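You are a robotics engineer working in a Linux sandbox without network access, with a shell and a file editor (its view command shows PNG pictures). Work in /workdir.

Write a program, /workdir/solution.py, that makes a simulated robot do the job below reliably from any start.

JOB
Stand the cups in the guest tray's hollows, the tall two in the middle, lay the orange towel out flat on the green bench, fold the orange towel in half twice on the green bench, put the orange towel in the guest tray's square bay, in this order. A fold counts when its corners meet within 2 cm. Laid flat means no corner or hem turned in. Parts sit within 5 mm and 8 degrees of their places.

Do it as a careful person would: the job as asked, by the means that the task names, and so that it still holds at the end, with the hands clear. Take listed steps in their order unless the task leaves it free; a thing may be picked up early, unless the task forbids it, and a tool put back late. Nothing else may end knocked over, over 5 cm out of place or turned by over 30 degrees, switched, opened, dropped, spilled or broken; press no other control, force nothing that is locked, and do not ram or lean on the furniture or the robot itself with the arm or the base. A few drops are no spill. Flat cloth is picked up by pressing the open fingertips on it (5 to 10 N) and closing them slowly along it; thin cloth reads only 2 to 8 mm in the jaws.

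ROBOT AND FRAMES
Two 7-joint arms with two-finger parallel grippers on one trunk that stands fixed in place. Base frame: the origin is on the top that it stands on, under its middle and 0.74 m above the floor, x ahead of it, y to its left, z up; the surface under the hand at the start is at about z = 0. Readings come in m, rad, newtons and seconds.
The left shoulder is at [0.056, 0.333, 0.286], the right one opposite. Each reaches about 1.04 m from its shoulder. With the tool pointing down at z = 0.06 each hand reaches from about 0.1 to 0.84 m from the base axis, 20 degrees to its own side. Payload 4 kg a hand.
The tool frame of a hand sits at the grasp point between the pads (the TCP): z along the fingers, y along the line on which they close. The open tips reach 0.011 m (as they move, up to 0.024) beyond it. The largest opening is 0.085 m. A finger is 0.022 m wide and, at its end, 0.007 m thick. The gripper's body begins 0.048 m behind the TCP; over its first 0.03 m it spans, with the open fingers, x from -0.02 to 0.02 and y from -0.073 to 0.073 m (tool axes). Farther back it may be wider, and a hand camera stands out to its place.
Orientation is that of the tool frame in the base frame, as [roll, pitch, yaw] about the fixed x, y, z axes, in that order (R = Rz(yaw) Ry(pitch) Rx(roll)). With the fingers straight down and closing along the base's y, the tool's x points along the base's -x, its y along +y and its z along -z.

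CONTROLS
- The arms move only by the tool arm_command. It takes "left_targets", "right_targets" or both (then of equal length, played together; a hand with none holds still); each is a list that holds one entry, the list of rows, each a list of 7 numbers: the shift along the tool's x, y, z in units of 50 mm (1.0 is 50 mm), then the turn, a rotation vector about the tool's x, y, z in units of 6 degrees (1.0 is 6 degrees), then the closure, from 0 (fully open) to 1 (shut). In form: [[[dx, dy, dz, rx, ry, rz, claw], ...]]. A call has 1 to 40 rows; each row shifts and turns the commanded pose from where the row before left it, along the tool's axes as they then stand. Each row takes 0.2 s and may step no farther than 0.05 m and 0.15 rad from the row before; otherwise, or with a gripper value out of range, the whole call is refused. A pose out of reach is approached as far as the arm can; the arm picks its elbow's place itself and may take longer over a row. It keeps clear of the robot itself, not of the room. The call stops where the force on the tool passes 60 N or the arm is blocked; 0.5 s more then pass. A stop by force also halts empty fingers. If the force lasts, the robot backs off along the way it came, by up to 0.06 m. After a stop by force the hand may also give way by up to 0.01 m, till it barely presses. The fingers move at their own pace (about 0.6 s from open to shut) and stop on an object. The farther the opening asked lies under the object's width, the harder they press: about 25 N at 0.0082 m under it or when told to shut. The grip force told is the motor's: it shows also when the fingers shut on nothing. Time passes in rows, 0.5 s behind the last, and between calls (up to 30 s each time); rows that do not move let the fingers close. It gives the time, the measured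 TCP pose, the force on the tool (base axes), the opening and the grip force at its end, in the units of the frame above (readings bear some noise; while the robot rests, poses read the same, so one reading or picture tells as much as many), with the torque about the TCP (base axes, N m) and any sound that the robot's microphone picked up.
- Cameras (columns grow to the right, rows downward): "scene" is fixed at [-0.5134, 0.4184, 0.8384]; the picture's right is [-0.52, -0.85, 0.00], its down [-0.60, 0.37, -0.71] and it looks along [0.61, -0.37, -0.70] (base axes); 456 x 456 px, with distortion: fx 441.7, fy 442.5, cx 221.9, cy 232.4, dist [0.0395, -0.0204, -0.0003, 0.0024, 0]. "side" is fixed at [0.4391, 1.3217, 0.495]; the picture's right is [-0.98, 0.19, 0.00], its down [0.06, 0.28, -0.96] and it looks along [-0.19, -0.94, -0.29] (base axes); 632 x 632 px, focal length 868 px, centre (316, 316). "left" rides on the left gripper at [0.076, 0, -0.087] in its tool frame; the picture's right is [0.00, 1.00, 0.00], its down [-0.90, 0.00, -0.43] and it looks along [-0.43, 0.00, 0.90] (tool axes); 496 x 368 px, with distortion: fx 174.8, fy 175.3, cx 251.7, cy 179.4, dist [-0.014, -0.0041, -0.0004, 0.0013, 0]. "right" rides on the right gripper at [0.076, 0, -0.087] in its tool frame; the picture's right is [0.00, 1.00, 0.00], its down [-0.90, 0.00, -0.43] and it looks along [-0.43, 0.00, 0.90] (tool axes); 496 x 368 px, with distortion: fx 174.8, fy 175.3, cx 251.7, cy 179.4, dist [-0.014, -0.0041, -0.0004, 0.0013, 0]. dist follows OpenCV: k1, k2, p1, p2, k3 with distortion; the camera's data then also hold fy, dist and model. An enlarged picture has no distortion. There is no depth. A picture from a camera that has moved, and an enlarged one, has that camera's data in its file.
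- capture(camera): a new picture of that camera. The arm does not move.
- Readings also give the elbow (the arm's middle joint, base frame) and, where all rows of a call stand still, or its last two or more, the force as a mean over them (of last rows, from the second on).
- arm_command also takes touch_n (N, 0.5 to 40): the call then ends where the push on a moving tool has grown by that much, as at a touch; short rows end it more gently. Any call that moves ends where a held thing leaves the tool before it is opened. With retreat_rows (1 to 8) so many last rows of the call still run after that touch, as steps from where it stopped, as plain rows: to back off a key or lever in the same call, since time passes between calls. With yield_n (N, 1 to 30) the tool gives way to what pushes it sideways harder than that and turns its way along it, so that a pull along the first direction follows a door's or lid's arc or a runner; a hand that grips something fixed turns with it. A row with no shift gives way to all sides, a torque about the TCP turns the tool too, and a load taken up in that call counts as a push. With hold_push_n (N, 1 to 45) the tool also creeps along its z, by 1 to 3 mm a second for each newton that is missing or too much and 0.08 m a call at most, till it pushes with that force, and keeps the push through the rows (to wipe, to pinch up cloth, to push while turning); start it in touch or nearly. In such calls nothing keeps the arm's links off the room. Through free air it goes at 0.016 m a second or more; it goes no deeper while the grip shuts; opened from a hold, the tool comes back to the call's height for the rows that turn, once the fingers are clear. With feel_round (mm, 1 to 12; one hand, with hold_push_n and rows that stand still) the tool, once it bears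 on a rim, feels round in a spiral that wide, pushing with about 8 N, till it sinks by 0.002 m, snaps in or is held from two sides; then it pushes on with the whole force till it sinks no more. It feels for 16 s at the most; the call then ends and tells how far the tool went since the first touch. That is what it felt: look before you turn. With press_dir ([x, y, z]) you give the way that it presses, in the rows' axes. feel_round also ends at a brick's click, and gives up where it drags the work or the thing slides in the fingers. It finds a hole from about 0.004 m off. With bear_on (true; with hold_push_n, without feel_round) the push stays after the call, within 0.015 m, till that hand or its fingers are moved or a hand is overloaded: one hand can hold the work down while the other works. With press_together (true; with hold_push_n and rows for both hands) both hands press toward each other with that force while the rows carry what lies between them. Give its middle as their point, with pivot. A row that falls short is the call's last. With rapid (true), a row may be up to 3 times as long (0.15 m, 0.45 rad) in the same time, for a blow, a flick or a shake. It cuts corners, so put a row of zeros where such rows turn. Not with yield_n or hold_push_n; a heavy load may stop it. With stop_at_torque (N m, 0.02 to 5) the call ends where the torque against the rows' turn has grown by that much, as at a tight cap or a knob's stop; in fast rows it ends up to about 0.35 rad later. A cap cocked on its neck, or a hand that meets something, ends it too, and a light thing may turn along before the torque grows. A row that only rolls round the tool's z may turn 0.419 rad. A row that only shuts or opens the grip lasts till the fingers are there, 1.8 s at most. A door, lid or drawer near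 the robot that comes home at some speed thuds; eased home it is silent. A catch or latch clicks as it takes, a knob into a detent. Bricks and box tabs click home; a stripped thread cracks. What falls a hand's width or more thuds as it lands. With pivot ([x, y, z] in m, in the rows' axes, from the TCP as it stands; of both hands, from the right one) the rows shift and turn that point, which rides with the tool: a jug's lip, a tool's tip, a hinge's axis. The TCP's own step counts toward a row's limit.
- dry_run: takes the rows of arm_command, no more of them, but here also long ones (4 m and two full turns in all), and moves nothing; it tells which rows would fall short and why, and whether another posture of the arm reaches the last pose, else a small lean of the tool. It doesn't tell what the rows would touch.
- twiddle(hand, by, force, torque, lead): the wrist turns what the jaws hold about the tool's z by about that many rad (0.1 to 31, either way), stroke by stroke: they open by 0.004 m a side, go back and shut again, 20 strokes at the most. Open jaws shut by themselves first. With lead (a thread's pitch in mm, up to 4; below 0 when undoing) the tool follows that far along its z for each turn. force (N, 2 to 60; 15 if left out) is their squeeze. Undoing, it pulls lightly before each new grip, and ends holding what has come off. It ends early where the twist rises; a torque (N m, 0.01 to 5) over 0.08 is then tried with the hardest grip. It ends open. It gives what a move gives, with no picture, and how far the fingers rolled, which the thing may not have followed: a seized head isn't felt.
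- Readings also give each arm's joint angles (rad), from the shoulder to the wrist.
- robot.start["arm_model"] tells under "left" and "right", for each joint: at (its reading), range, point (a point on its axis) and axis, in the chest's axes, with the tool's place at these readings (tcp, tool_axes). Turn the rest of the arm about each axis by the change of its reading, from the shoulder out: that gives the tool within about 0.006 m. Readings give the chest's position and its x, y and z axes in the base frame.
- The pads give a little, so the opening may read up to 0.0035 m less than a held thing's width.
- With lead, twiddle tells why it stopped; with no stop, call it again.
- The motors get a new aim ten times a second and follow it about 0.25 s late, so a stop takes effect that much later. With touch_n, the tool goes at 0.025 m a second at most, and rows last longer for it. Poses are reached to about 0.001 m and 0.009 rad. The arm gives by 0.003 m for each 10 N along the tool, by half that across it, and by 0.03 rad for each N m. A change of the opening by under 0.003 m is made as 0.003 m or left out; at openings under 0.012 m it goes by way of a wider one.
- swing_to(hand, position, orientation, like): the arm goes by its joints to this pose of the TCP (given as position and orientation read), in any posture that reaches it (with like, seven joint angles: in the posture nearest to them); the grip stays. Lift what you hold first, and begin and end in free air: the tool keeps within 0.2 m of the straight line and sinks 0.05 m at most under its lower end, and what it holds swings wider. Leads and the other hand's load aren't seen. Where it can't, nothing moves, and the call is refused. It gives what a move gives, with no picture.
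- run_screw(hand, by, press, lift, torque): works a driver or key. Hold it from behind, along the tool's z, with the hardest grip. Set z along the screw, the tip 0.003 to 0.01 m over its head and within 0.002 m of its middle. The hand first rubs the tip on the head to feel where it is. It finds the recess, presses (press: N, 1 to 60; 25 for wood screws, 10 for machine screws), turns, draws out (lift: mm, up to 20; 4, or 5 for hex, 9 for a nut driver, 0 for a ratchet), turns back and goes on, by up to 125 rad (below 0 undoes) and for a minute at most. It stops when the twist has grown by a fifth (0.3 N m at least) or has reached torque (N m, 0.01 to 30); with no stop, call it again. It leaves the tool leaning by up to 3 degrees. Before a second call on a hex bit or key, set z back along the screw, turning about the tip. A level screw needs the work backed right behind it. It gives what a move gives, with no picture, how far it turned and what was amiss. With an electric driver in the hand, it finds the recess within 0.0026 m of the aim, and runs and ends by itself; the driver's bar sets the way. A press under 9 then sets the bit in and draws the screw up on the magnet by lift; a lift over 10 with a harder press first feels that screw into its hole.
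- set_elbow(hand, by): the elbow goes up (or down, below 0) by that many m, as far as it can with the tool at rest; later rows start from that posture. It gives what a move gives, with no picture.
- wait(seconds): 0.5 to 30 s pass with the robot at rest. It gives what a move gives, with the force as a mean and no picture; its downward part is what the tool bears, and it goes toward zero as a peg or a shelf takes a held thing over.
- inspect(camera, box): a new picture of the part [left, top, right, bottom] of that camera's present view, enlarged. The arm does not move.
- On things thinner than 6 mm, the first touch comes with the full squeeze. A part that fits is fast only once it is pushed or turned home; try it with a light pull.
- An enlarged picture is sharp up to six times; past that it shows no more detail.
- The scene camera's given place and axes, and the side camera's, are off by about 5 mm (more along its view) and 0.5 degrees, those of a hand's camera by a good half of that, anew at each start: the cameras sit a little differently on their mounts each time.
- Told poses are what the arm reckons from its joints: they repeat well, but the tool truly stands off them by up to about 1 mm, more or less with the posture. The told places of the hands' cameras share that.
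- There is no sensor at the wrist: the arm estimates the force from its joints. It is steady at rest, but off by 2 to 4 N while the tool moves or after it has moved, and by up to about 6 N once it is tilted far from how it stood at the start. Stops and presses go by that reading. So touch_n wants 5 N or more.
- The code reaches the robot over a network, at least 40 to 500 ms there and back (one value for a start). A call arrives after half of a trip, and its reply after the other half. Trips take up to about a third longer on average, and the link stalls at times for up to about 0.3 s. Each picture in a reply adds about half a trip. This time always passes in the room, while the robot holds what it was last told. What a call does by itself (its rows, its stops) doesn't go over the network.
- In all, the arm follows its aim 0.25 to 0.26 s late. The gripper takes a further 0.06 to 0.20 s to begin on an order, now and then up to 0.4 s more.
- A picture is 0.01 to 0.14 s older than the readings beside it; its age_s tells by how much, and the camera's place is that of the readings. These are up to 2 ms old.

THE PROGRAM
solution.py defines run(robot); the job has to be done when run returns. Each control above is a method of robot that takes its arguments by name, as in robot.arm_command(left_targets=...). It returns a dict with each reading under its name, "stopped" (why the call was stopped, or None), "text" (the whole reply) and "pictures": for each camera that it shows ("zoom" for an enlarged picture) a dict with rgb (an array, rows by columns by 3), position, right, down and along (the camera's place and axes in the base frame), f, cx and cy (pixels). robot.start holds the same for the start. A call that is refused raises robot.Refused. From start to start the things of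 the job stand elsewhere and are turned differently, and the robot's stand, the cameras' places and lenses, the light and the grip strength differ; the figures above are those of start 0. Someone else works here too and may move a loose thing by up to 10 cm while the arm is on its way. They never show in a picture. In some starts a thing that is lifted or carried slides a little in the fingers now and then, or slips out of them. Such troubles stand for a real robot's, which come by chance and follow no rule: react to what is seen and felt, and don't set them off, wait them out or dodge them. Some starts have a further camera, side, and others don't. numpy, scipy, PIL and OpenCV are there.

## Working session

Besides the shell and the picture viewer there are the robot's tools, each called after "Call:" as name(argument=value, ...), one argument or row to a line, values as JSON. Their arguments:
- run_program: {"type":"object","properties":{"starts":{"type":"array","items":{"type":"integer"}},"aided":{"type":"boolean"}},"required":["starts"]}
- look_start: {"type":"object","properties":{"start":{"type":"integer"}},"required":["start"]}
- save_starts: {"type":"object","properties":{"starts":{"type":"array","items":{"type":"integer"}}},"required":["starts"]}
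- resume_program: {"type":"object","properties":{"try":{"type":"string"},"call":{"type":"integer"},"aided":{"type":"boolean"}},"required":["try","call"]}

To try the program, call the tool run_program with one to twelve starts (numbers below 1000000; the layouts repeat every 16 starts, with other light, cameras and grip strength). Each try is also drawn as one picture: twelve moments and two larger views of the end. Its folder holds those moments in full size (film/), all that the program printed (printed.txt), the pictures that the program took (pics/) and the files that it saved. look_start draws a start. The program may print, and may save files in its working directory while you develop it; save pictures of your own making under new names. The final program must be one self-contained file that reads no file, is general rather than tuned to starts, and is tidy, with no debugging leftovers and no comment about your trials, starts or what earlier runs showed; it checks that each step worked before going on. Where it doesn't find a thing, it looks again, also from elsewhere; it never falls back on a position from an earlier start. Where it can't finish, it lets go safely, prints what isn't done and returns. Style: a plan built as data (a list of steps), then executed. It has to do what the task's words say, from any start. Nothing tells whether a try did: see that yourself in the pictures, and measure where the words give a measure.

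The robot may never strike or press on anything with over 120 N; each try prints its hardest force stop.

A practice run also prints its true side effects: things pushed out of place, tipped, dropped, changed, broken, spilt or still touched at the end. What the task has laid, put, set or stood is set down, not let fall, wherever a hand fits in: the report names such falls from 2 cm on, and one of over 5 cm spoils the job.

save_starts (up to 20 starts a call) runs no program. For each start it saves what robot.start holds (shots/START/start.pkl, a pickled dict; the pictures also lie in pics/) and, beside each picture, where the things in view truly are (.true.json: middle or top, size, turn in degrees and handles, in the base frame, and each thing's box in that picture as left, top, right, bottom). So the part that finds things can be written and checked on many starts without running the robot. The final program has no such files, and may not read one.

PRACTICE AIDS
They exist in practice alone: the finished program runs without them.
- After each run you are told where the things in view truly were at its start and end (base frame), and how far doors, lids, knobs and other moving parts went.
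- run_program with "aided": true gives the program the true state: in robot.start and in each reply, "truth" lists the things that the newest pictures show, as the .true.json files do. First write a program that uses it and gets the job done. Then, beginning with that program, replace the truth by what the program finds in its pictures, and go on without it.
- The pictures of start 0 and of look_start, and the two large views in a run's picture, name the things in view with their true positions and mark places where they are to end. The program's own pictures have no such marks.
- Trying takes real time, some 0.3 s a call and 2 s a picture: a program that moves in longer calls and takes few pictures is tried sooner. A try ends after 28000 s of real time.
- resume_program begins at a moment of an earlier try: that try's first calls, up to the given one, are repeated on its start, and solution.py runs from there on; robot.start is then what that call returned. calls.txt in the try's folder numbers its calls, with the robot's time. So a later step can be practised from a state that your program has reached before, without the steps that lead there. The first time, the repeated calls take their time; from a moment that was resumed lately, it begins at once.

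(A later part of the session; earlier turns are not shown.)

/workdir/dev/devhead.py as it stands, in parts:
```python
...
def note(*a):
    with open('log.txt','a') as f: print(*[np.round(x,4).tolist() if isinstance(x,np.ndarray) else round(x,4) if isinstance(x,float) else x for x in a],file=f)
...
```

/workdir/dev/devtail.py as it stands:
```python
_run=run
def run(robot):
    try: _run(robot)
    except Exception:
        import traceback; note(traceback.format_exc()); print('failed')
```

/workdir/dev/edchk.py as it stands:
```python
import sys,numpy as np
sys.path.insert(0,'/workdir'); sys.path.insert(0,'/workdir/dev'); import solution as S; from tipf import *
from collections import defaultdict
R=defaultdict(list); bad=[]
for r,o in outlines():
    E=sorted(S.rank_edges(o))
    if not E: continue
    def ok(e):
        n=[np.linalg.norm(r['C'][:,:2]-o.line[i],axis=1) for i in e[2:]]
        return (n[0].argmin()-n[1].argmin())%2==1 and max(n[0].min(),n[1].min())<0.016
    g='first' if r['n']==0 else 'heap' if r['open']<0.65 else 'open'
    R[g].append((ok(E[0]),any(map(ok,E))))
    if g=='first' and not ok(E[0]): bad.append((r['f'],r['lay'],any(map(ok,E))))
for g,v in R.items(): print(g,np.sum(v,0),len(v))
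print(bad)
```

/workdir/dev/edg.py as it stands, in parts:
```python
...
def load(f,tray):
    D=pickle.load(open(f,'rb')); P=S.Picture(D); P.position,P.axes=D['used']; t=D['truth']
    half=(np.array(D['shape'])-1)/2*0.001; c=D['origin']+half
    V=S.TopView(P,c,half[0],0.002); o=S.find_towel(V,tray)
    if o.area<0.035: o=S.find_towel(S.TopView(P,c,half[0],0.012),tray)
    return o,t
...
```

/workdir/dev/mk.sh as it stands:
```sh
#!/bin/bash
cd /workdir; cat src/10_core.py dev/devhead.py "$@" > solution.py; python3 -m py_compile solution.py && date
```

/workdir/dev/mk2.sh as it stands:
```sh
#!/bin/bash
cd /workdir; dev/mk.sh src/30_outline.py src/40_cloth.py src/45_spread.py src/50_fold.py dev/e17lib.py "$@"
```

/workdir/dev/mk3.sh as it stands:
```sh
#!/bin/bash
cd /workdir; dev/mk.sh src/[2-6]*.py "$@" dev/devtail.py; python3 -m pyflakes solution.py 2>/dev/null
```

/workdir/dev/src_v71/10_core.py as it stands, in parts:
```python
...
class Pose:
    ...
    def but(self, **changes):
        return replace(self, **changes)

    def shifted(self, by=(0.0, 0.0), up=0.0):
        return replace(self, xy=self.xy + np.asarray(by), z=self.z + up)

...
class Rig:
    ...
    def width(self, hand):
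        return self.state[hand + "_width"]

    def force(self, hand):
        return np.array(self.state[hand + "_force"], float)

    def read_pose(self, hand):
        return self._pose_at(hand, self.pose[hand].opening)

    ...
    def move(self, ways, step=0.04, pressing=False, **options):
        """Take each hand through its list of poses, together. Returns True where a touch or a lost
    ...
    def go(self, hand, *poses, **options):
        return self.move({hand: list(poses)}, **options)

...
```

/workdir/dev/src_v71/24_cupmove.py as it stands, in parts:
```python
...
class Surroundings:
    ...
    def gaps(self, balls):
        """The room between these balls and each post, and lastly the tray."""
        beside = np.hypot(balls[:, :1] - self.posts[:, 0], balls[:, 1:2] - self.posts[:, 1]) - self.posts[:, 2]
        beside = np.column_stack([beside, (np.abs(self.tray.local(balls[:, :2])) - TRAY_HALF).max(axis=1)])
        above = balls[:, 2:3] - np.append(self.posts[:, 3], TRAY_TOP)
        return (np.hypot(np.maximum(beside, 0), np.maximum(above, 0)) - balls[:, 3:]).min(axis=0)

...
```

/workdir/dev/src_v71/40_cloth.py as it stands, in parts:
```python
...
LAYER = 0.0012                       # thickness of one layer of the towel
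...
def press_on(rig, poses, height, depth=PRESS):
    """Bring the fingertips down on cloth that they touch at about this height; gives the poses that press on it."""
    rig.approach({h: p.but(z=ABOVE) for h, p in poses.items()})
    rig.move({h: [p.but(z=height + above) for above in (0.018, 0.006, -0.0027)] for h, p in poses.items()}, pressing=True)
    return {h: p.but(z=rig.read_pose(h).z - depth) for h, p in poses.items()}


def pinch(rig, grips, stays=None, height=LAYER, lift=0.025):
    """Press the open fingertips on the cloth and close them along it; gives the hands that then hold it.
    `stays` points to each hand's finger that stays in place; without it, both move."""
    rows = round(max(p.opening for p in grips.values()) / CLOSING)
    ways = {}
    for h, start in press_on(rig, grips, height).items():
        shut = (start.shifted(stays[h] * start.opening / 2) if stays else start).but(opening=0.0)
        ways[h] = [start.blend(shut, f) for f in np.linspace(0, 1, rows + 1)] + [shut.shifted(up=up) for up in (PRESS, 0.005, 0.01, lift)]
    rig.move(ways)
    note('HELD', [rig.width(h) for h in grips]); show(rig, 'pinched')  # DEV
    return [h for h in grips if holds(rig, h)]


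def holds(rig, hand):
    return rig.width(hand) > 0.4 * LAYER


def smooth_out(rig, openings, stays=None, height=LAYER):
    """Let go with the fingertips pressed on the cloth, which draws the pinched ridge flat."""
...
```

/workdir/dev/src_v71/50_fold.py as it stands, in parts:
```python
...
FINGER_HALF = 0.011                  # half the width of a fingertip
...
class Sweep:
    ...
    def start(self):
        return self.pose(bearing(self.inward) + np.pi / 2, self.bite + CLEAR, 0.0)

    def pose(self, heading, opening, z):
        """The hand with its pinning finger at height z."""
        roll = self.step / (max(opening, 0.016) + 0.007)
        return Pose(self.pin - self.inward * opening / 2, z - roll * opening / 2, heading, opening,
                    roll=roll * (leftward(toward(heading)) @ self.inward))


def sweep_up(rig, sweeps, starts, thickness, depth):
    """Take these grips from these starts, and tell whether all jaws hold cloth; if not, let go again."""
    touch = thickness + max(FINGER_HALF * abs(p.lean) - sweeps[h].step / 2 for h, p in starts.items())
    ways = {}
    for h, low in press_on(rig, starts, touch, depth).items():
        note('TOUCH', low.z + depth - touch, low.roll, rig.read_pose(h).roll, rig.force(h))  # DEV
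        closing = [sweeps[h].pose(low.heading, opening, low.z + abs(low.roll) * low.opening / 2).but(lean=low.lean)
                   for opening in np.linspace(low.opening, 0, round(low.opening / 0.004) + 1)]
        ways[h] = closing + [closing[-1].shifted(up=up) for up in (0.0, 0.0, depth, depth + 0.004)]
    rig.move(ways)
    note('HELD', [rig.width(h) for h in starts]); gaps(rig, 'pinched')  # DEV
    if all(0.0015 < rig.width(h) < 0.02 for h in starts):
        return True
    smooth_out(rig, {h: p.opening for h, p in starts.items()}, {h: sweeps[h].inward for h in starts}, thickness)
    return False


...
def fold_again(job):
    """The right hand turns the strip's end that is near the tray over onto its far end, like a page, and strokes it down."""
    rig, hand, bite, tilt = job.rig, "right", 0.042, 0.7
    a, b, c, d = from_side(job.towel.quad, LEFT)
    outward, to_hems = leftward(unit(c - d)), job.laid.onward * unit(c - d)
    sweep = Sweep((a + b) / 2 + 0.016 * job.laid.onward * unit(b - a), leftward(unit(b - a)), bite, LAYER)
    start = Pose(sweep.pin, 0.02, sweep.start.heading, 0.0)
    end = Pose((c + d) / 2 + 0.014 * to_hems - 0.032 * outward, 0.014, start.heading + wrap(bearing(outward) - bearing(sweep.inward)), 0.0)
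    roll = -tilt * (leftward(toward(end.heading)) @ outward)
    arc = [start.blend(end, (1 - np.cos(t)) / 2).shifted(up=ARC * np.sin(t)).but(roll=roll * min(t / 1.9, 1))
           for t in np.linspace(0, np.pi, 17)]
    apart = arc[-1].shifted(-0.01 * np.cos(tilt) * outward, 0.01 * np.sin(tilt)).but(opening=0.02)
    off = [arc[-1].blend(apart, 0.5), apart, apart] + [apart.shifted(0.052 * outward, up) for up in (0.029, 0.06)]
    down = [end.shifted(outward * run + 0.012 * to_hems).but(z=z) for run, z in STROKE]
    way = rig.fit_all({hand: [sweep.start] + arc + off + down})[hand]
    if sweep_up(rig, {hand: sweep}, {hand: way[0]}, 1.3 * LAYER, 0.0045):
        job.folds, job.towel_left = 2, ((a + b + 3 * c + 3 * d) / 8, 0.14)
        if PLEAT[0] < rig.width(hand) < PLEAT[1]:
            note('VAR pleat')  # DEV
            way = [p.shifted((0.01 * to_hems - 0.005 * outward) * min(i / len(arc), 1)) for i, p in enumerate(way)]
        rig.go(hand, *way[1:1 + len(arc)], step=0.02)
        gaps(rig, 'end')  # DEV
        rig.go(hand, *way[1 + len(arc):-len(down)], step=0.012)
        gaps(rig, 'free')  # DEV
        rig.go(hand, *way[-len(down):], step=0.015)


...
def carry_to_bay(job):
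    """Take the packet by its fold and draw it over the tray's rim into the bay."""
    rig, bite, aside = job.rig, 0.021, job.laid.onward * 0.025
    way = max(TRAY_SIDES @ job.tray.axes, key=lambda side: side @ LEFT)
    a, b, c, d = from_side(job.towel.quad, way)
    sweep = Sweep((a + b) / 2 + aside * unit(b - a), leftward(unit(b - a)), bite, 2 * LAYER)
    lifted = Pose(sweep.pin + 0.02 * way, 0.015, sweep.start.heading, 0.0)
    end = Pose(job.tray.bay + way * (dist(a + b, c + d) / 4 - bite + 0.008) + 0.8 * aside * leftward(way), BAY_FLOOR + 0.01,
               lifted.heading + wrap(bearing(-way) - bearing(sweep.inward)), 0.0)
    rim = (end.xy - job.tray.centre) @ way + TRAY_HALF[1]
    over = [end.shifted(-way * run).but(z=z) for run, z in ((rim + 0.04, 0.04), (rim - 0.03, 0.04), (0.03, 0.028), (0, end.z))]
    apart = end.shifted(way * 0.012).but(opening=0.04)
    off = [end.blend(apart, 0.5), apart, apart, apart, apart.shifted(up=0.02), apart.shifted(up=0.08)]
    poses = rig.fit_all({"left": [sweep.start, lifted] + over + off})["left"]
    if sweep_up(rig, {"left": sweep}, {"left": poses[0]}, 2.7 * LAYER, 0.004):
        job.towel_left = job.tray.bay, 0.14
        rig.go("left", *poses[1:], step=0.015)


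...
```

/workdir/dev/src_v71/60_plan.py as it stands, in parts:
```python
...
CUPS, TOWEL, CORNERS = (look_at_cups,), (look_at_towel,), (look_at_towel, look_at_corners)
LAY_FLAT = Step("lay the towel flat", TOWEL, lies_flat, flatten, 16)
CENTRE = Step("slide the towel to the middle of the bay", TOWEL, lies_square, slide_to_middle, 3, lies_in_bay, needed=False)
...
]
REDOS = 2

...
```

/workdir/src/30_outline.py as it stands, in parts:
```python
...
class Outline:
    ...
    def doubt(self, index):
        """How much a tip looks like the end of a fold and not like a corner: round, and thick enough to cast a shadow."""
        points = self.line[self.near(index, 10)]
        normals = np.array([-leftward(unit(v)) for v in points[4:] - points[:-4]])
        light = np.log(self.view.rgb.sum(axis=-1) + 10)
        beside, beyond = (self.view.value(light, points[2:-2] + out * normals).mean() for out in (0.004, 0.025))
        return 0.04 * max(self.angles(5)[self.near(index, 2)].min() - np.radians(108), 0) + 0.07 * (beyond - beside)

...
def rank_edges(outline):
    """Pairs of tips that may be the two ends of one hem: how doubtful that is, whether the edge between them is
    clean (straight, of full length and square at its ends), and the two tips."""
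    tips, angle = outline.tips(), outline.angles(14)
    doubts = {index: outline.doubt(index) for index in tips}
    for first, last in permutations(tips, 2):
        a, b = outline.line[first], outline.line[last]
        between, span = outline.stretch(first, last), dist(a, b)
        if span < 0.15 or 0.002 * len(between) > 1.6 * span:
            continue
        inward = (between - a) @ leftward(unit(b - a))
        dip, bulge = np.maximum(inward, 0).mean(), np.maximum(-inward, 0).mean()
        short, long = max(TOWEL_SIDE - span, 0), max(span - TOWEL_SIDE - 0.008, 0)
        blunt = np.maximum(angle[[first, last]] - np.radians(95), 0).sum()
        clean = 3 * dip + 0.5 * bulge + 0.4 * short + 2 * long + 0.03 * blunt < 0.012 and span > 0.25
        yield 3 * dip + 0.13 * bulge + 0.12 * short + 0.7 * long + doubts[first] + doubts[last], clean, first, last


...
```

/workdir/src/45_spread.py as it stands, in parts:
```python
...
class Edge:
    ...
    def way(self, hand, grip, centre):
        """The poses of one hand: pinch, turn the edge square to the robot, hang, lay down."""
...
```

View /workdir/tmp/m.png

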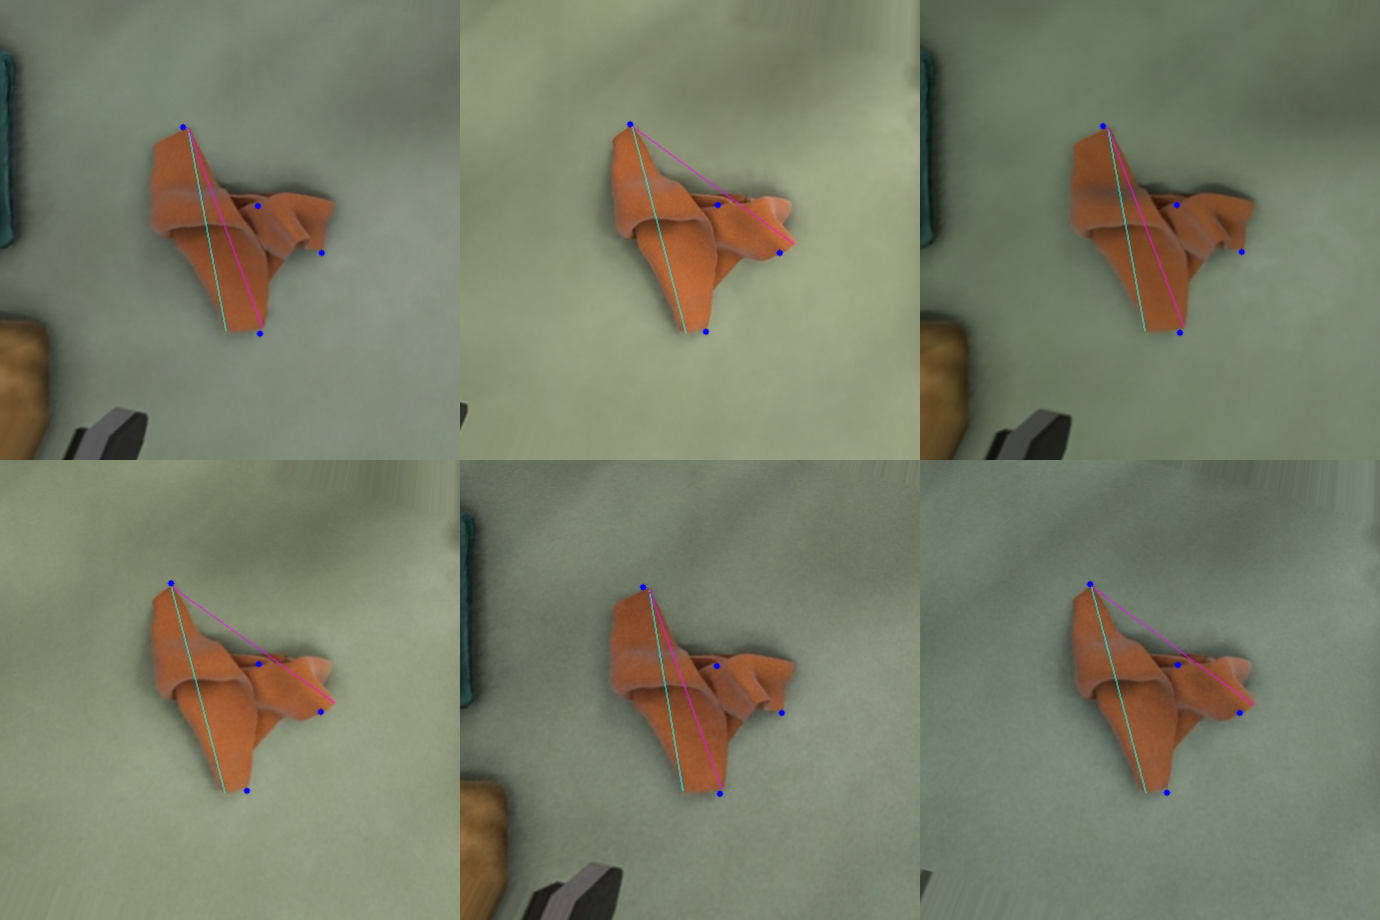

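```bash
cd /workdir; cat > dev/edfit2.py <<'EOF'
import pickle,numpy as np
from itertools import product
D=pickle.load(open('/workdir/tmp/ef.pkl','rb'))
groups={'first':[d for d in D if d['n']==0],'heap':[d for d in D if d['n']>0 and d['open']<0.65],'open':[d for d in D if d['n']>0 and d['open']>=0.65]}
def X(r):
    fa,fb=r['fa'],r['fb']; h=lambda k,t:sum(max(np.radians(f[k]-t),0) for f in(fa,fb))
    return np.array([r['inn'],r['out'],max(0.275-r['span'],0),max(r['span']-0.283,0),h(1,108),-fa[8]-fb[8],h(4,95)])
for d in D:
    d['X']=np.array([X(r) for r in d['rows']]); d['ok']=np.array([(r['ids'][0]-r['ids'][1])%2==1 and max(r['d'])<0.024 for r in d['rows']])
res=[]
for w in product((3,4,5),(0.03,0.08,0.13),(0.08,0.12,0.2),(0.7,),(0.04,0.06),(0.04,0.07,0.1),(0,0.01)):
    s=[]
    for g,G in groups.items():
        t=0
        for d in G:
            z=d['X']@w; z=np.exp(-(z-z.min())/0.0015); t+=z[d['ok']].sum()/z.sum()
        s.append(round(t,1))
    res.append((sum(s),s,w))
print([ (g,sum(d['ok'].any() for d in G)) for g,G in groups.items()])
for r in sorted(res,reverse=True)[:12]: print(r)
print([r for r in res if r[2]==(3,0.13,0.12,0.7,0.04,0.07,0)])
w=sorted(res,reverse=True)[0][2]
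for lay in range(16):
    m=[]
    for d in groups['first']:
        if d['lay']==lay:
            z=d['X']@w; m.append(round(1000*((z[~d['ok']].min() if (~d['ok']).any() else 0.1)-(z[d['ok']].min() if d['ok'].any() else 0.1))))
    print(lay,m)
EOF
python3 dev/edfit2.py
```

```text
[('first', np.int64(167)), ('heap', np.int64(73)), ('open', np.int64(306))]
(np.float64(517.3), [np.float64(162.4), np.float64(57.6), np.float64(297.3)], (4, 0.08, 0.08, 0.7, 0.04, 0.1, 0))
(np.float64(517.1), [np.float64(161.3), np.float64(58.2), np.float64(297.6)], (4, 0.13, 0.08, 0.7, 0.04, 0.1, 0))
(np.float64(516.8), [np.float64(163.2), np.float64(56.6), np.float64(297.0)], (4, 0.03, 0.08, 0.7, 0.04, 0.1, 0))
(np.float64(516.8), [np.float64(162.7), np.float64(56.4), np.float64(297.7)], (4, 0.08, 0.12, 0.7, 0.04, 0.1, 0))
(np.float64(516.8), [np.float64(161.6), np.float64(57.2), np.float64(298.0)], (4, 0.13, 0.12, 0.7, 0.04, 0.1, 0))
(np.float64(516.6), [np.float64(160.5), np.float64(57.8), np.float64(298.3)], (4, 0.13, 0.08, 0.7, 0.04, 0.1, 0.01))
(np.float64(516.5), [np.float64(161.9), np.float64(56.9), np.float64(297.7)], (4, 0.08, 0.08, 0.7, 0.04, 0.1, 0.01))
(np.float64(516.3), [np.float64(163.5), np.float64(55.4), np.float64(297.4)], (4, 0.03, 0.12, 0.7, 0.04, 0.1, 0))
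(np.float64(516.1), [np.float64(161.8), np.float64(56.3), np.float64(298.0)], (4, 0.08, 0.12, 0.7, 0.04, 0.1, 0.01))
(np.float64(516.0), [np.float64(160.3), np.float64(57.1), np.float64(298.6)], (4, 0.13, 0.12, 0.7, 0.04, 0.1, 0.01))
(np.float64(515.9), [np.float64(163.0), np.float64(55.7), np.float64(297.2)], (4, 0.03, 0.08, 0.7, 0.04, 0.1, 0.01))
(np.float64(515.9), [np.float64(160.8), np.float64(57.4), np.float64(297.7)], (5, 0.13, 0.08, 0.7, 0.04, 0.1, 0.01))
[(np.float64(513.0), [np.float64(156.1), np.float64(58.4), np.float64(298.5)], (3, 0.13, 0.12, 0.7, 0.04, 0.07, 0))]
0 [18, 18, 19, 18, 18, 19, 21, 18, 18, 15, 16, 20, 15]
1 [25, 25, 28, 25, 25, 26, 25, 26, 24, 25, 24, 23, 24]
2 [14, 15, 15, 11, 12, 15, 10, 12, 12, 10, 14]
3 [25, 27, 31, 31, 33, 34, 31, 27, 31, 24, 33, 30, 31]
4 [17, 16, 14, 15, 15, 16, 19, 17, 16, 16, 15, 18, 15]
5 [16, 17, 18, 17, 16, 19, 16, 19, 15, 15, 16, 19, 20]
6 [41, 40, 37, 40, 40, 39, 42, 40, 35, 42, 42]
7 [2, 2, 4, 3, 4, -5, 5, 2, -1, 2, -2, 1]
8 [7, 4, 6, 7, 7, 7, 6, 8, 5, 6]
9 [36, 36, 37, 33, 34, 35, 33, 37, 37, 34]
10 [12, 7, 10, 11, 11, 5, 6, 4, 8, 3]
11 [5, 4, 8, 8, 21, 8, 29, 7, 26, 24, 2]
12 [21, 22, 22, 23, 21, 24, 20]
13 [32, 33, 27, 31, 30, 29, 29]
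14 [17, 20, 23, 25, 23, 25, 22, 24]
15 [27, 27, 26, 26, 29]
```

```bash
cd /workdir; sed -i 's/yield 3 \* dip + 0.13 \* bulge + 0.12 \* short + 0.7 \* long/yield 4 * dip + 0.08 * bulge + 0.1 * short + 0.7 * long/; s/+ 0.07 \* (beyond - beside)/+ 0.1 * (beyond - beside)/' src/30_outline.py; dev/mk3.sh; python3 dev/edchk.py | head -3; cat dev/lost2.py; ls runs | grep -E "^0(6|7)" | cut -d_ -f1 | uniq -c; grep -A14 -m1 ^EDGE runs/071_start242/log.txt | cut -c1-330
```

```text
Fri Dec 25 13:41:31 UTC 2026
first [154 157] 167
heap [51 65] 114
open [294 306] 311
import sys,re,ast,glob,numpy as np
rows=[]
for d in [d for r in sys.argv[1].split(',') for d in sorted(glob.glob(f'/workdir/runs/{r}_*'))]:
    L=open(d+'/log.txt').read().split('\n'); area=0
    def st(l):
        P=[ast.literal_eval(x) for x in re.findall(r'\| [lr] (\[.*?\])',l)]; F=[ast.literal_eval(x) for x in re.findall(r'F(\[.*?\])',l)]; w=[float(x)*1000 for x in re.findall(r' w([\d.]+)',l)[:2]]
        return P[0][1]-P[1][1],(F[1][1]-F[0][1])/2,w
    for i,l in enumerate(L):
        if l.startswith('AREA'): area=float(l.split()[1])
        if l.startswith('HELD'): held=ast.literal_eval(l[5:])
        if l.startswith('SPAN'):
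            j=i-1
            while not L[j].startswith('TOWEL hang'): j-=1
            a,b=st(L[j-1]),st(L[i-1]); nxt=next((float(x.split()[1]) for x in L[i:] if x.startswith('AREA')),0)
            rows.append((area,f"{d.split('/')[-1]:12s} A{area*1000:.0f}->{nxt*1000:.0f} held{np.round(np.array(held)*1000).astype(int).tolist()} hang span{a[0]*1000:.0f} F{a[1]:.1f} w{np.round(a[2],1).tolist()} -> +{(b[0]-a[0])*1000:.0f} F{b[1]:.1f} w{np.round(b[2],1).tolist()}"+(' LOST' if min(b[2])<0.5 else '')))
for a,r in sorted(rows):
    if a>0.022 or 'LOST' in r: print(r)
print([r.split('F')[1][:4]+r.split('->')[2][:4] for a,r in rows if a<0.022])
      1 060
      1 061
      1 062
     12 063
     12 064
      1 065
      1 066
      1 067
     12 068
     12 069
     12 070
     12 071
EDGE False 0.0262 {'left': Pose(xy=array([ 0.44809603, -0.13185855]), z=0.0, heading=np.float64(-0.2664863125124221), opening=0.035, lean=np.float64(0.0), roll=0.0), 'right': Pose(xy=array([ 0.37735114, -0.26890136]), z=0.0, heading=np.float64(-0.5282857003115715), opening=0.035, lean=np.float64(0.0), roll=0.0)}
  t 177.1 arm | l [0.4469,-0.1315,0.1321] F[1.2,0.9,1.9] w0.0349 g0.0 ez0.56 q[0.7,0.9,-0.3,1.1,0.2,1.2,2.4] | r [0.3797,-0.4798,0.2303] F[0.5,-0.8,0.4] w0.0851 g0.0 ez0.70 q[-0.6,0.2,-0.1,1.9,0.0,1.0,2.9]  
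  t 180.1 arm | l [0.4467,-0.1317,0.1323] F[1.2,0.8,2.0] w0.0349 g0.1 ez0.56 q[0.7,0.9,-0.3,1.1,0.2,1.2,2.4] | r [0.3762,-0.2685,0.1327] F[0.4,-3.2,0.9] w0.0349 g0.1 ez0.69 q[-0.1,0.3,-0.3,2.2,0.2,0.7,2.3]  
  t 181.6 arm | l [0.448,-0.1333,0.0265] F[-2.5,3.6,9.4] w0.0349 g0.8 ez0.52 q[0.7,1.0,-0.3,1.2,0.3,1.0,2.4] | r [0.3778,-0.2685,0.0251] F[-1.4,-0.7,10.8] w0.0355 g1.9 ez0.63 q[0.1,0.6,-0.2,2.3,0.3,0.3,2.1]  
  t 185.3 arm | l [0.4474,-0.1323,0.05] F[-1.1,1.9,1.4] w0.0032 g35.1 ez0.53 q[0.7,1.0,-0.3,1.2,0.3,1.0,2.4] | r [0.3772,-0.2688,0.0477] F[-0.4,-2.3,1.0] w0.0006 g30.6 ez0.65 q[0.0,0.5,-0.2,2.2,0.3,0.4,2.2]  
HELD [0.0032, 0.0006]
TOWEL pinched [[0.33, -0.062, 0.001], [0.353, -0.144, 0.001], [0.362, -0.286, 0.011], [0.462, -0.112, 0.016]] 0.22 0.048
  t 189.0 arm | l [0.2307,-0.0089,0.3288] F[-0.2,2.3,-1.4] w0.0032 g35.8 ez0.70 q[0.9,0.2,-0.3,1.6,0.1,1.4,1.7] | r [0.2295,-0.1553,0.3284] F[0.2,-2.5,0.6] w0.0003 g29.1 ez0.70 q[0.1,-0.2,-0.6,1.9,-0.1,1.4,2.5]  
TOWEL hang [[0.134, 0.031, 0.121], [0.215, -0.17, 0.065], [0.233, -0.191, 0.287], [0.235, 0.017, 0.294]] 0.15 0.324
  t 192.4 arm | l [0.231,-0.0091,0.3287] F[-0.3,2.3,-1.4] w0.0032 g35.7 ez0.70 q[0.9,0.2,-0.3,1.6,0.1,1.4,1.7] | r [0.3798,-0.4814,0.2311] F[1.4,-1.2,1.8] w0.0851 g0.2 ez0.70 q[-0.5,0.2,-0.0,1.9,-0.0,1.0,2.9]  
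  t 197.1 arm | l [0.5212,-0.0219,0.0539] F[-1.1,2.3,-0.4] w0.0032 g35.7 ez0.55 q[0.6,0.9,-0.2,1.3,0.2,0.9,2.1] | r [0.3799,-0.4809,0.2313] F[1.5,-1.1,1.9] w0.0851 g0.1 ez0.70 q[-0.5,0.2,-0.0,1.9,0.0,1.0,2.9]  
  t 200.9 arm | l [0.5204,-0.0216,0.1045] F[-0.2,0.9,-1.3] w0.0352 g0.1 ez0.57 q[0.6,0.8,-0.2,1.3,0.1,1.1,2.1] | r [0.3799,-0.4809,0.2312] F[1.5,-1.0,1.8] w0.0851 g0.0 ez0.70 q[-0.5,0.2,-0.0,1.9,0.0,1.0,2.9]  
TOWEL released [[0.325, 0.065, 0.006], [0.259, -0.047, 0.006], [0.321, -0.059, 0.016], [0.523, 0.026, 0.01]] 0.38 0.042
  t 203.9 arm | l [0.4508,-0.0826,0.3408] F[0.6,1.7,-0.5] w0.0851 g0.0 ez0.62 q[0.7,0.7,-0.3,0.8,0.2,1.7,2.3] | r [0.3799,-0.4809,0.2312] F[1.5,-1.0,1.8] w0.0851 g0.1 ez0.70 q[-0.5,0.2,-0.0,1.9,0.0,1.0,2.9]  
TOWEL s [[0.325, 0.065, 0.006], [0.259, -0.047, 0.006], [0.321, -0.059, 0.016], [0.523, 0.026, 0.01]] 0.38 0.042
```

```bash
cd /workdir; python3 - <<'EOF'
import glob,re
W=[]
for f in sorted(glob.glob('runs/0[67]*/log.txt')):
    L=open(f).read().split('\n'); st=None
    for i,l in enumerate(L):
        if l.startswith('DONE bring the second') : st='carry'
        if l.startswith('DONE put') or l.startswith('RESTART'): st=None
        if st and l.startswith('HELD'): W.append((float(l.split('[')[1].split(']')[0].split(',')[0]),f[5:18]))
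print(sorted(W))
EOF
```

```text
[(0.0015, '071_start249/'), (0.0019, '071_start249/'), (0.0024, '071_start252/'), (0.0031, '063_start80/l'), (0.0032, '063_start77/l'), (0.0032, '068_start93/l'), (0.0032, '068_start98/l'), (0.0032, '070_start228/'), (0.0032, '070_start237/'), (0.0034, '063_start83/l'), (0.0035, '063_start87/l'), (0.0035, '069_start214/'), (0.0036, '063_start84/l'), (0.0036, '071_start254/'), (0.0037, '069_start216/'), (0.0039, '070_start234/'), (0.0039, '071_start245/'), (0.004, '068_start94/l'), (0.004, '069_start219/'), (0.004, '071_start246/'), (0.0041, '070_start231/'), (0.0042, '071_start255/'), (0.0044, '070_start227/'), (0.0044, '071_start253/'), (0.0045, '070_start238/'), (0.0045, '071_start240/'), (0.0045, '071_start251/'), (0.0048, '063_start81/l'), (0.0048, '068_start97/l'), (0.006, '063_start79/l'), (0.006, '071_start244/'), (0.0061, '069_start217/'), (0.0072, '069_start213/'), (0.0099, '069_start209/'), (0.0105, '070_start232/')]
```

```bash
cd /workdir; python3 - <<'EOF'
import glob,re,ast
R=[]
for f in sorted(glob.glob('runs/0[4567]*/log.txt')):
    L=open(f).read().split('\n')
    for i,l in enumerate(L):
        if l.startswith('EDGE'):
            clean=l.split()[1]
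            j=next((k for k in range(i,min(i+14,len(L))) if L[k].startswith('HELD')),None)
            if j is None: continue
            try: held=ast.literal_eval(L[j][5:])
            except Exception: continue
            k=next((k for k in range(j,len(L)) if L[k].startswith(('TOWEL released','AREA'))),None)
            if k is None: continue
            hang=any(x.startswith('TOWEL hang') for x in L[j:k])
            ws=[[float(x) for x in re.findall(r' w([\d.]+)',x)[:2]] for x in L[j:k] if x.startswith('  t')]
            for h in (0,1):
                seq=[w[h] for w in ws[:-1] if len(w)==2]
                R.append((held[h],clean,hang,min(seq) if seq else None,f[5:17]))
from collections import Counter
C=Counter(); Lo=Counter()
for w,c,hang,m,f in R:
    if hang and m is not None:
        k=(min(round(w*1e4),25),c); C[k]+=1; Lo[k]+= m<0.00048
for k in sorted(C): print(k,C[k],Lo[k])
print([r for r in R if r[0]<0.0009])
EOF
```

```text
(5, 'False') 1 0
(6, 'False') 2 2
(7, 'False') 2 2
(8, 'False') 2 2
(11, 'False') 1 0
(12, 'False') 1 1
(13, 'False') 1 0
(14, 'True') 1 0
(15, 'False') 5 0
(15, 'True') 4 0
(16, 'False') 5 0
(16, 'True') 2 0
(17, 'False') 4 0
(17, 'True') 1 0
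(18, 'False') 1 0
(19, 'False') 14 0
(19, 'True') 5 0
(20, 'False') 36 0
(20, 'True') 15 0
(21, 'False') 11 1
(21, 'True') 9 0
(22, 'False') 18 0
(22, 'True') 11 0
(23, 'False') 72 0
(23, 'True') 130 0
(24, 'False') 52 0
(24, 'True') 152 0
(25, 'False') 256 11
(25, 'True') 120 0
[(0.0, 'False', False, None, '040_start0/l'), (0.0, 'False', False, None, '040_start1/l'), (0.0, 'False', False, None, '040_start12/'), (0.0, 'False', False, None, '040_start2/l'), (0.0, 'False', False, None, '040_start5/l'), (0.0, 'False', False, None, '041_start0/l'), (0.0, 'True', False, None, '041_start6/l'), (0.0, 'False', False, None, '042_start0/l'), (0.0, 'False', False, None, '042_start1/l'), (0.0, 'False', False, None, '042_start10/'), (0.0, 'False', False, None, '042_start5/l'), (0.0, 'True', False, None, '049_start33/'), (0.0006, 'False', True, 0.0, '049_start33/'), (0.0, 'False', False, None, '049_start36/'), (0.0, 'False', False, None, '049_start36/'), (0.0, 'False', False, None, '049_start37/'), (0.0007, 'False', True, 0.0, '049_start39/'), (0.0, 'False', False, None, '053_start53/'), (0.0, 'False', False, None, '053_start61/'), (0.0008, 'False', True, 0.0, '053_start63/'), (0.0, 'False', False, None, '056_start65/'), (0.0, 'False', False, None, '056_start65/'), (0.0, 'False', False, None, '056_start68/'), (0.0, 'False', False, None, '056_start68/'), (0.0, 'False', False, None, '056_start69/'), (0.0, 'False', False, None, '056_start70/'), (0.0, 'False', False, None, '056_start70/'), (0.0, 'False', False, None, '056_start75/'), (0.0, 'False', False, None, '063_start85/'), (0.0, 'True', False, None, '064_start81/'), (0.0, 'False', False, None, '064_start85/'), (0.0, 'False', False, None, '064_start87/'), (0.0, 'False', False, None, '068_start28/'), (0.0, 'False', False, None, '068_start32/'),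 (0.0003, 'True', False, None, '068_start92/'), (0.0007, 'False', True, 0.0, '069_start210'), (0.0, 'False', False, None, '069_start210'), (0.0, 'False', False, None, '069_start213'), (0.0008, 'False', True, 0.0004, '069_start215'), (0.0, 'False', False, None, '070_start229'), (0.0, 'False', False, None, '071_start240'), (0.0, 'True', False, None, '071_start241'), (0.0, 'False', False, None, '071_start241'), (0.0, 'False', False, None, '071_start241'), (0.0, 'False', False, None, '071_start241'), (0.0006, 'False', True, 0.0003, '071_start242'), (0.0, 'False', False, None, '071_start242'), (0.0, 'False', False, None, '071_start242'), (0.0, 'False', False, None, '071_start242'), (0.0005, 'False', True, 0.0005, '071_start245'), (0.0, 'False', False, None, '071_start249'), (0.0, 'False', False, None, '071_start249'), (0.0, 'False', False, None, '071_start249'), (0.0, 'False', False, None, '071_start249')]
```

```bash
cd /workdir; python3 - <<'EOF'
p='src/40_cloth.py'; s=open(p).read()
s=s.replace('''    return [h for h in grips if holds(rig, h)]


def holds(rig, hand):
    return rig.width(hand) > 0.4 * LAYER
''','''    return [h for h in grips if holds(rig, h, 0.85)]


def holds(rig, hand, layers=0.4):
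    return rig.width(hand) > layers * LAYER
''')
s=s.replace("gives the hands that then hold it.","gives the hands that then hold it firmly.")
open(p,'w').write(s)
p='src/50_fold.py'; s=open(p).read()
s=s.replace('''def sweep_up(rig, sweeps, starts, thickness, depth):
    """Take these grips from these starts, and tell whether all jaws hold cloth; if not, let go again."""
    touch = thickness + max(FINGER_HALF * abs(p.lean) - sweeps[h].step / 2 for h, p in starts.items())
    ways = {}
    for h, low in press_on(rig, starts, touch, depth).items():
        note('TOUCH', low.z + depth - touch, low.roll, rig.read_pose(h).roll, rig.force(h))  # DEV
        closing = [sweeps[h].pose(low.heading, opening, low.z + abs(low.roll) * low.opening / 2).but(lean=low.lean)
                   for opening in np.linspace(low.opening, 0, round(low.opening / 0.004) + 1)]
        ways[h] = closing + [closing[-1].shifted(up=up) for up in (0.0, 0.0, depth, depth + 0.004)]
    rig.move(ways)
    note('HELD', [rig.width(h) for h in starts]); gaps(rig, 'pinched')  # DEV
    if all(0.0015 < rig.width(h) < 0.02 for h in starts):
        return True
    smooth_out(rig, {h: p.opening for h, p in starts.items()}, {h: sweeps[h].inward for h in starts}, thickness)
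    return False
''','''def sweep_up(rig, hand, sweep, start, thickness, depth):
    """Take this grip from this start, and tell whether the jaws hold more than the top layer; if not, let go again."""
    low = press_on(rig, {hand: start}, thickness + FINGER_HALF * abs(start.lean) - sweep.step / 2, depth)[hand]
    closing = [sweep.pose(low.heading, opening, low.z + abs(low.roll) * low.opening / 2).but(lean=low.lean)
               for opening in np.linspace(low.opening, 0, round(low.opening / 0.004) + 1)]
    rig.go(hand, *closing, *(closing[-1].shifted(up=up) for up in (0.0, 0.0, depth, depth + 0.004)))
    note('HELD', [rig.width(hand)]); gaps(rig, 'pinched')  # DEV
    if holds(rig, hand, 1.6) and rig.width(hand) < 0.02:
        return True
    smooth_out(rig, {hand: start.opening}, {hand: sweep.inward}, thickness)
    return False
''')
s=s.replace("sweep_up(rig, {hand: sweep}, {hand: way[0]}, 1.3 * LAYER, 0.0045)","sweep_up(rig, hand, sweep, way[0], 1.3 * LAYER, 0.0045)")
s=s.replace('sweep_up(rig, {"left": sweep}, {"left": poses[0]}, 2.7 * LAYER, 0.004)','sweep_up(rig, "left", sweep, poses[0], 2.7 * LAYER, 0.004)')
open(p,'w').write(s)
p='src/60_plan.py'; s=open(p).read()
s=s.replace("flatten, 16)","flatten, 12)").replace("REDOS = 2","REDOS = 1")
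open(p,'w').write(s)
EOF
python3 - <<'EOF'
import glob,re
W=[]
for f in sorted(glob.glob('/workdir/runs/0[67]*/log.txt')):
    L=open(f).read().split('\n'); st=None
    for i,l in enumerate(L):
        if l.startswith(('DONE bring the first','DONE fold the towel in half')) and 'again' not in l: st='f2'
        if l.startswith('DONE fold the towel in half again') or l.startswith('RESTART'): st=None
        if st and l.startswith('HELD'): W.append(float(l.split('[')[1].split(']')[0].split(',')[0]))
print(sorted(W))
EOF
cd /workdir; dev/mk3.sh dev/xlib.py; python3 dev/fk9.py | tail -5; python3 dev/fk10.py | tail -5
```

```text
[0.0027, 0.0027, 0.0027, 0.0027, 0.0027, 0.0027, 0.0028, 0.0028, 0.0028, 0.0028, 0.0028, 0.0028, 0.0028, 0.0028, 0.0028, 0.0028, 0.0028, 0.0029, 0.0029, 0.0029, 0.0029, 0.0029, 0.0029, 0.0029, 0.0029, 0.0029, 0.0029, 0.0029, 0.003, 0.0031, 0.0032, 0.0032, 0.0032, 0.0032, 0.0032, 0.0032, 0.0032, 0.0033, 0.0033, 0.0034, 0.0035, 0.0036, 0.0036, 0.0036, 0.0036, 0.0036, 0.0036, 0.0036, 0.0036, 0.0037, 0.0037, 0.004, 0.0041, 0.0044, 0.0044, 0.0046, 0.0048, 0.006, 0.0064, 0.0072, 0.0079, 0.008, 0.008, 0.008, 0.0092, 0.0097, 0.01, 0.0109]
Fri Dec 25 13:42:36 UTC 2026
6 1 ['4', '2', '4', '4'] [] [] 205.40000000000012
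6 -1 ['4', '4', '4', '4'] [] [] 204.80000000000015
11 -1 ['4', '4', '4', '4'] [] [] 202.90000000000015
1 1 ['4', '2', '4', '4'] [] [] 209.90000000000012
3 -1 ['4', '4', '4', '4'] [] [] 204.30000000000015
6 1 ['HELD [0.004]'] 27.3
6 -1 ['HELD [0.004]'] 27.3
11 -1 ['HELD [0.004]'] 27.900000000000002
1 1 ['HELD [0.004]'] 27.499999999999996
3 -1 ['HELD [0.004]'] 27.5
```

```bash
cd /workdir; dev/mk3.sh
```

```text
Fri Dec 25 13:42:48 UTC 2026
```

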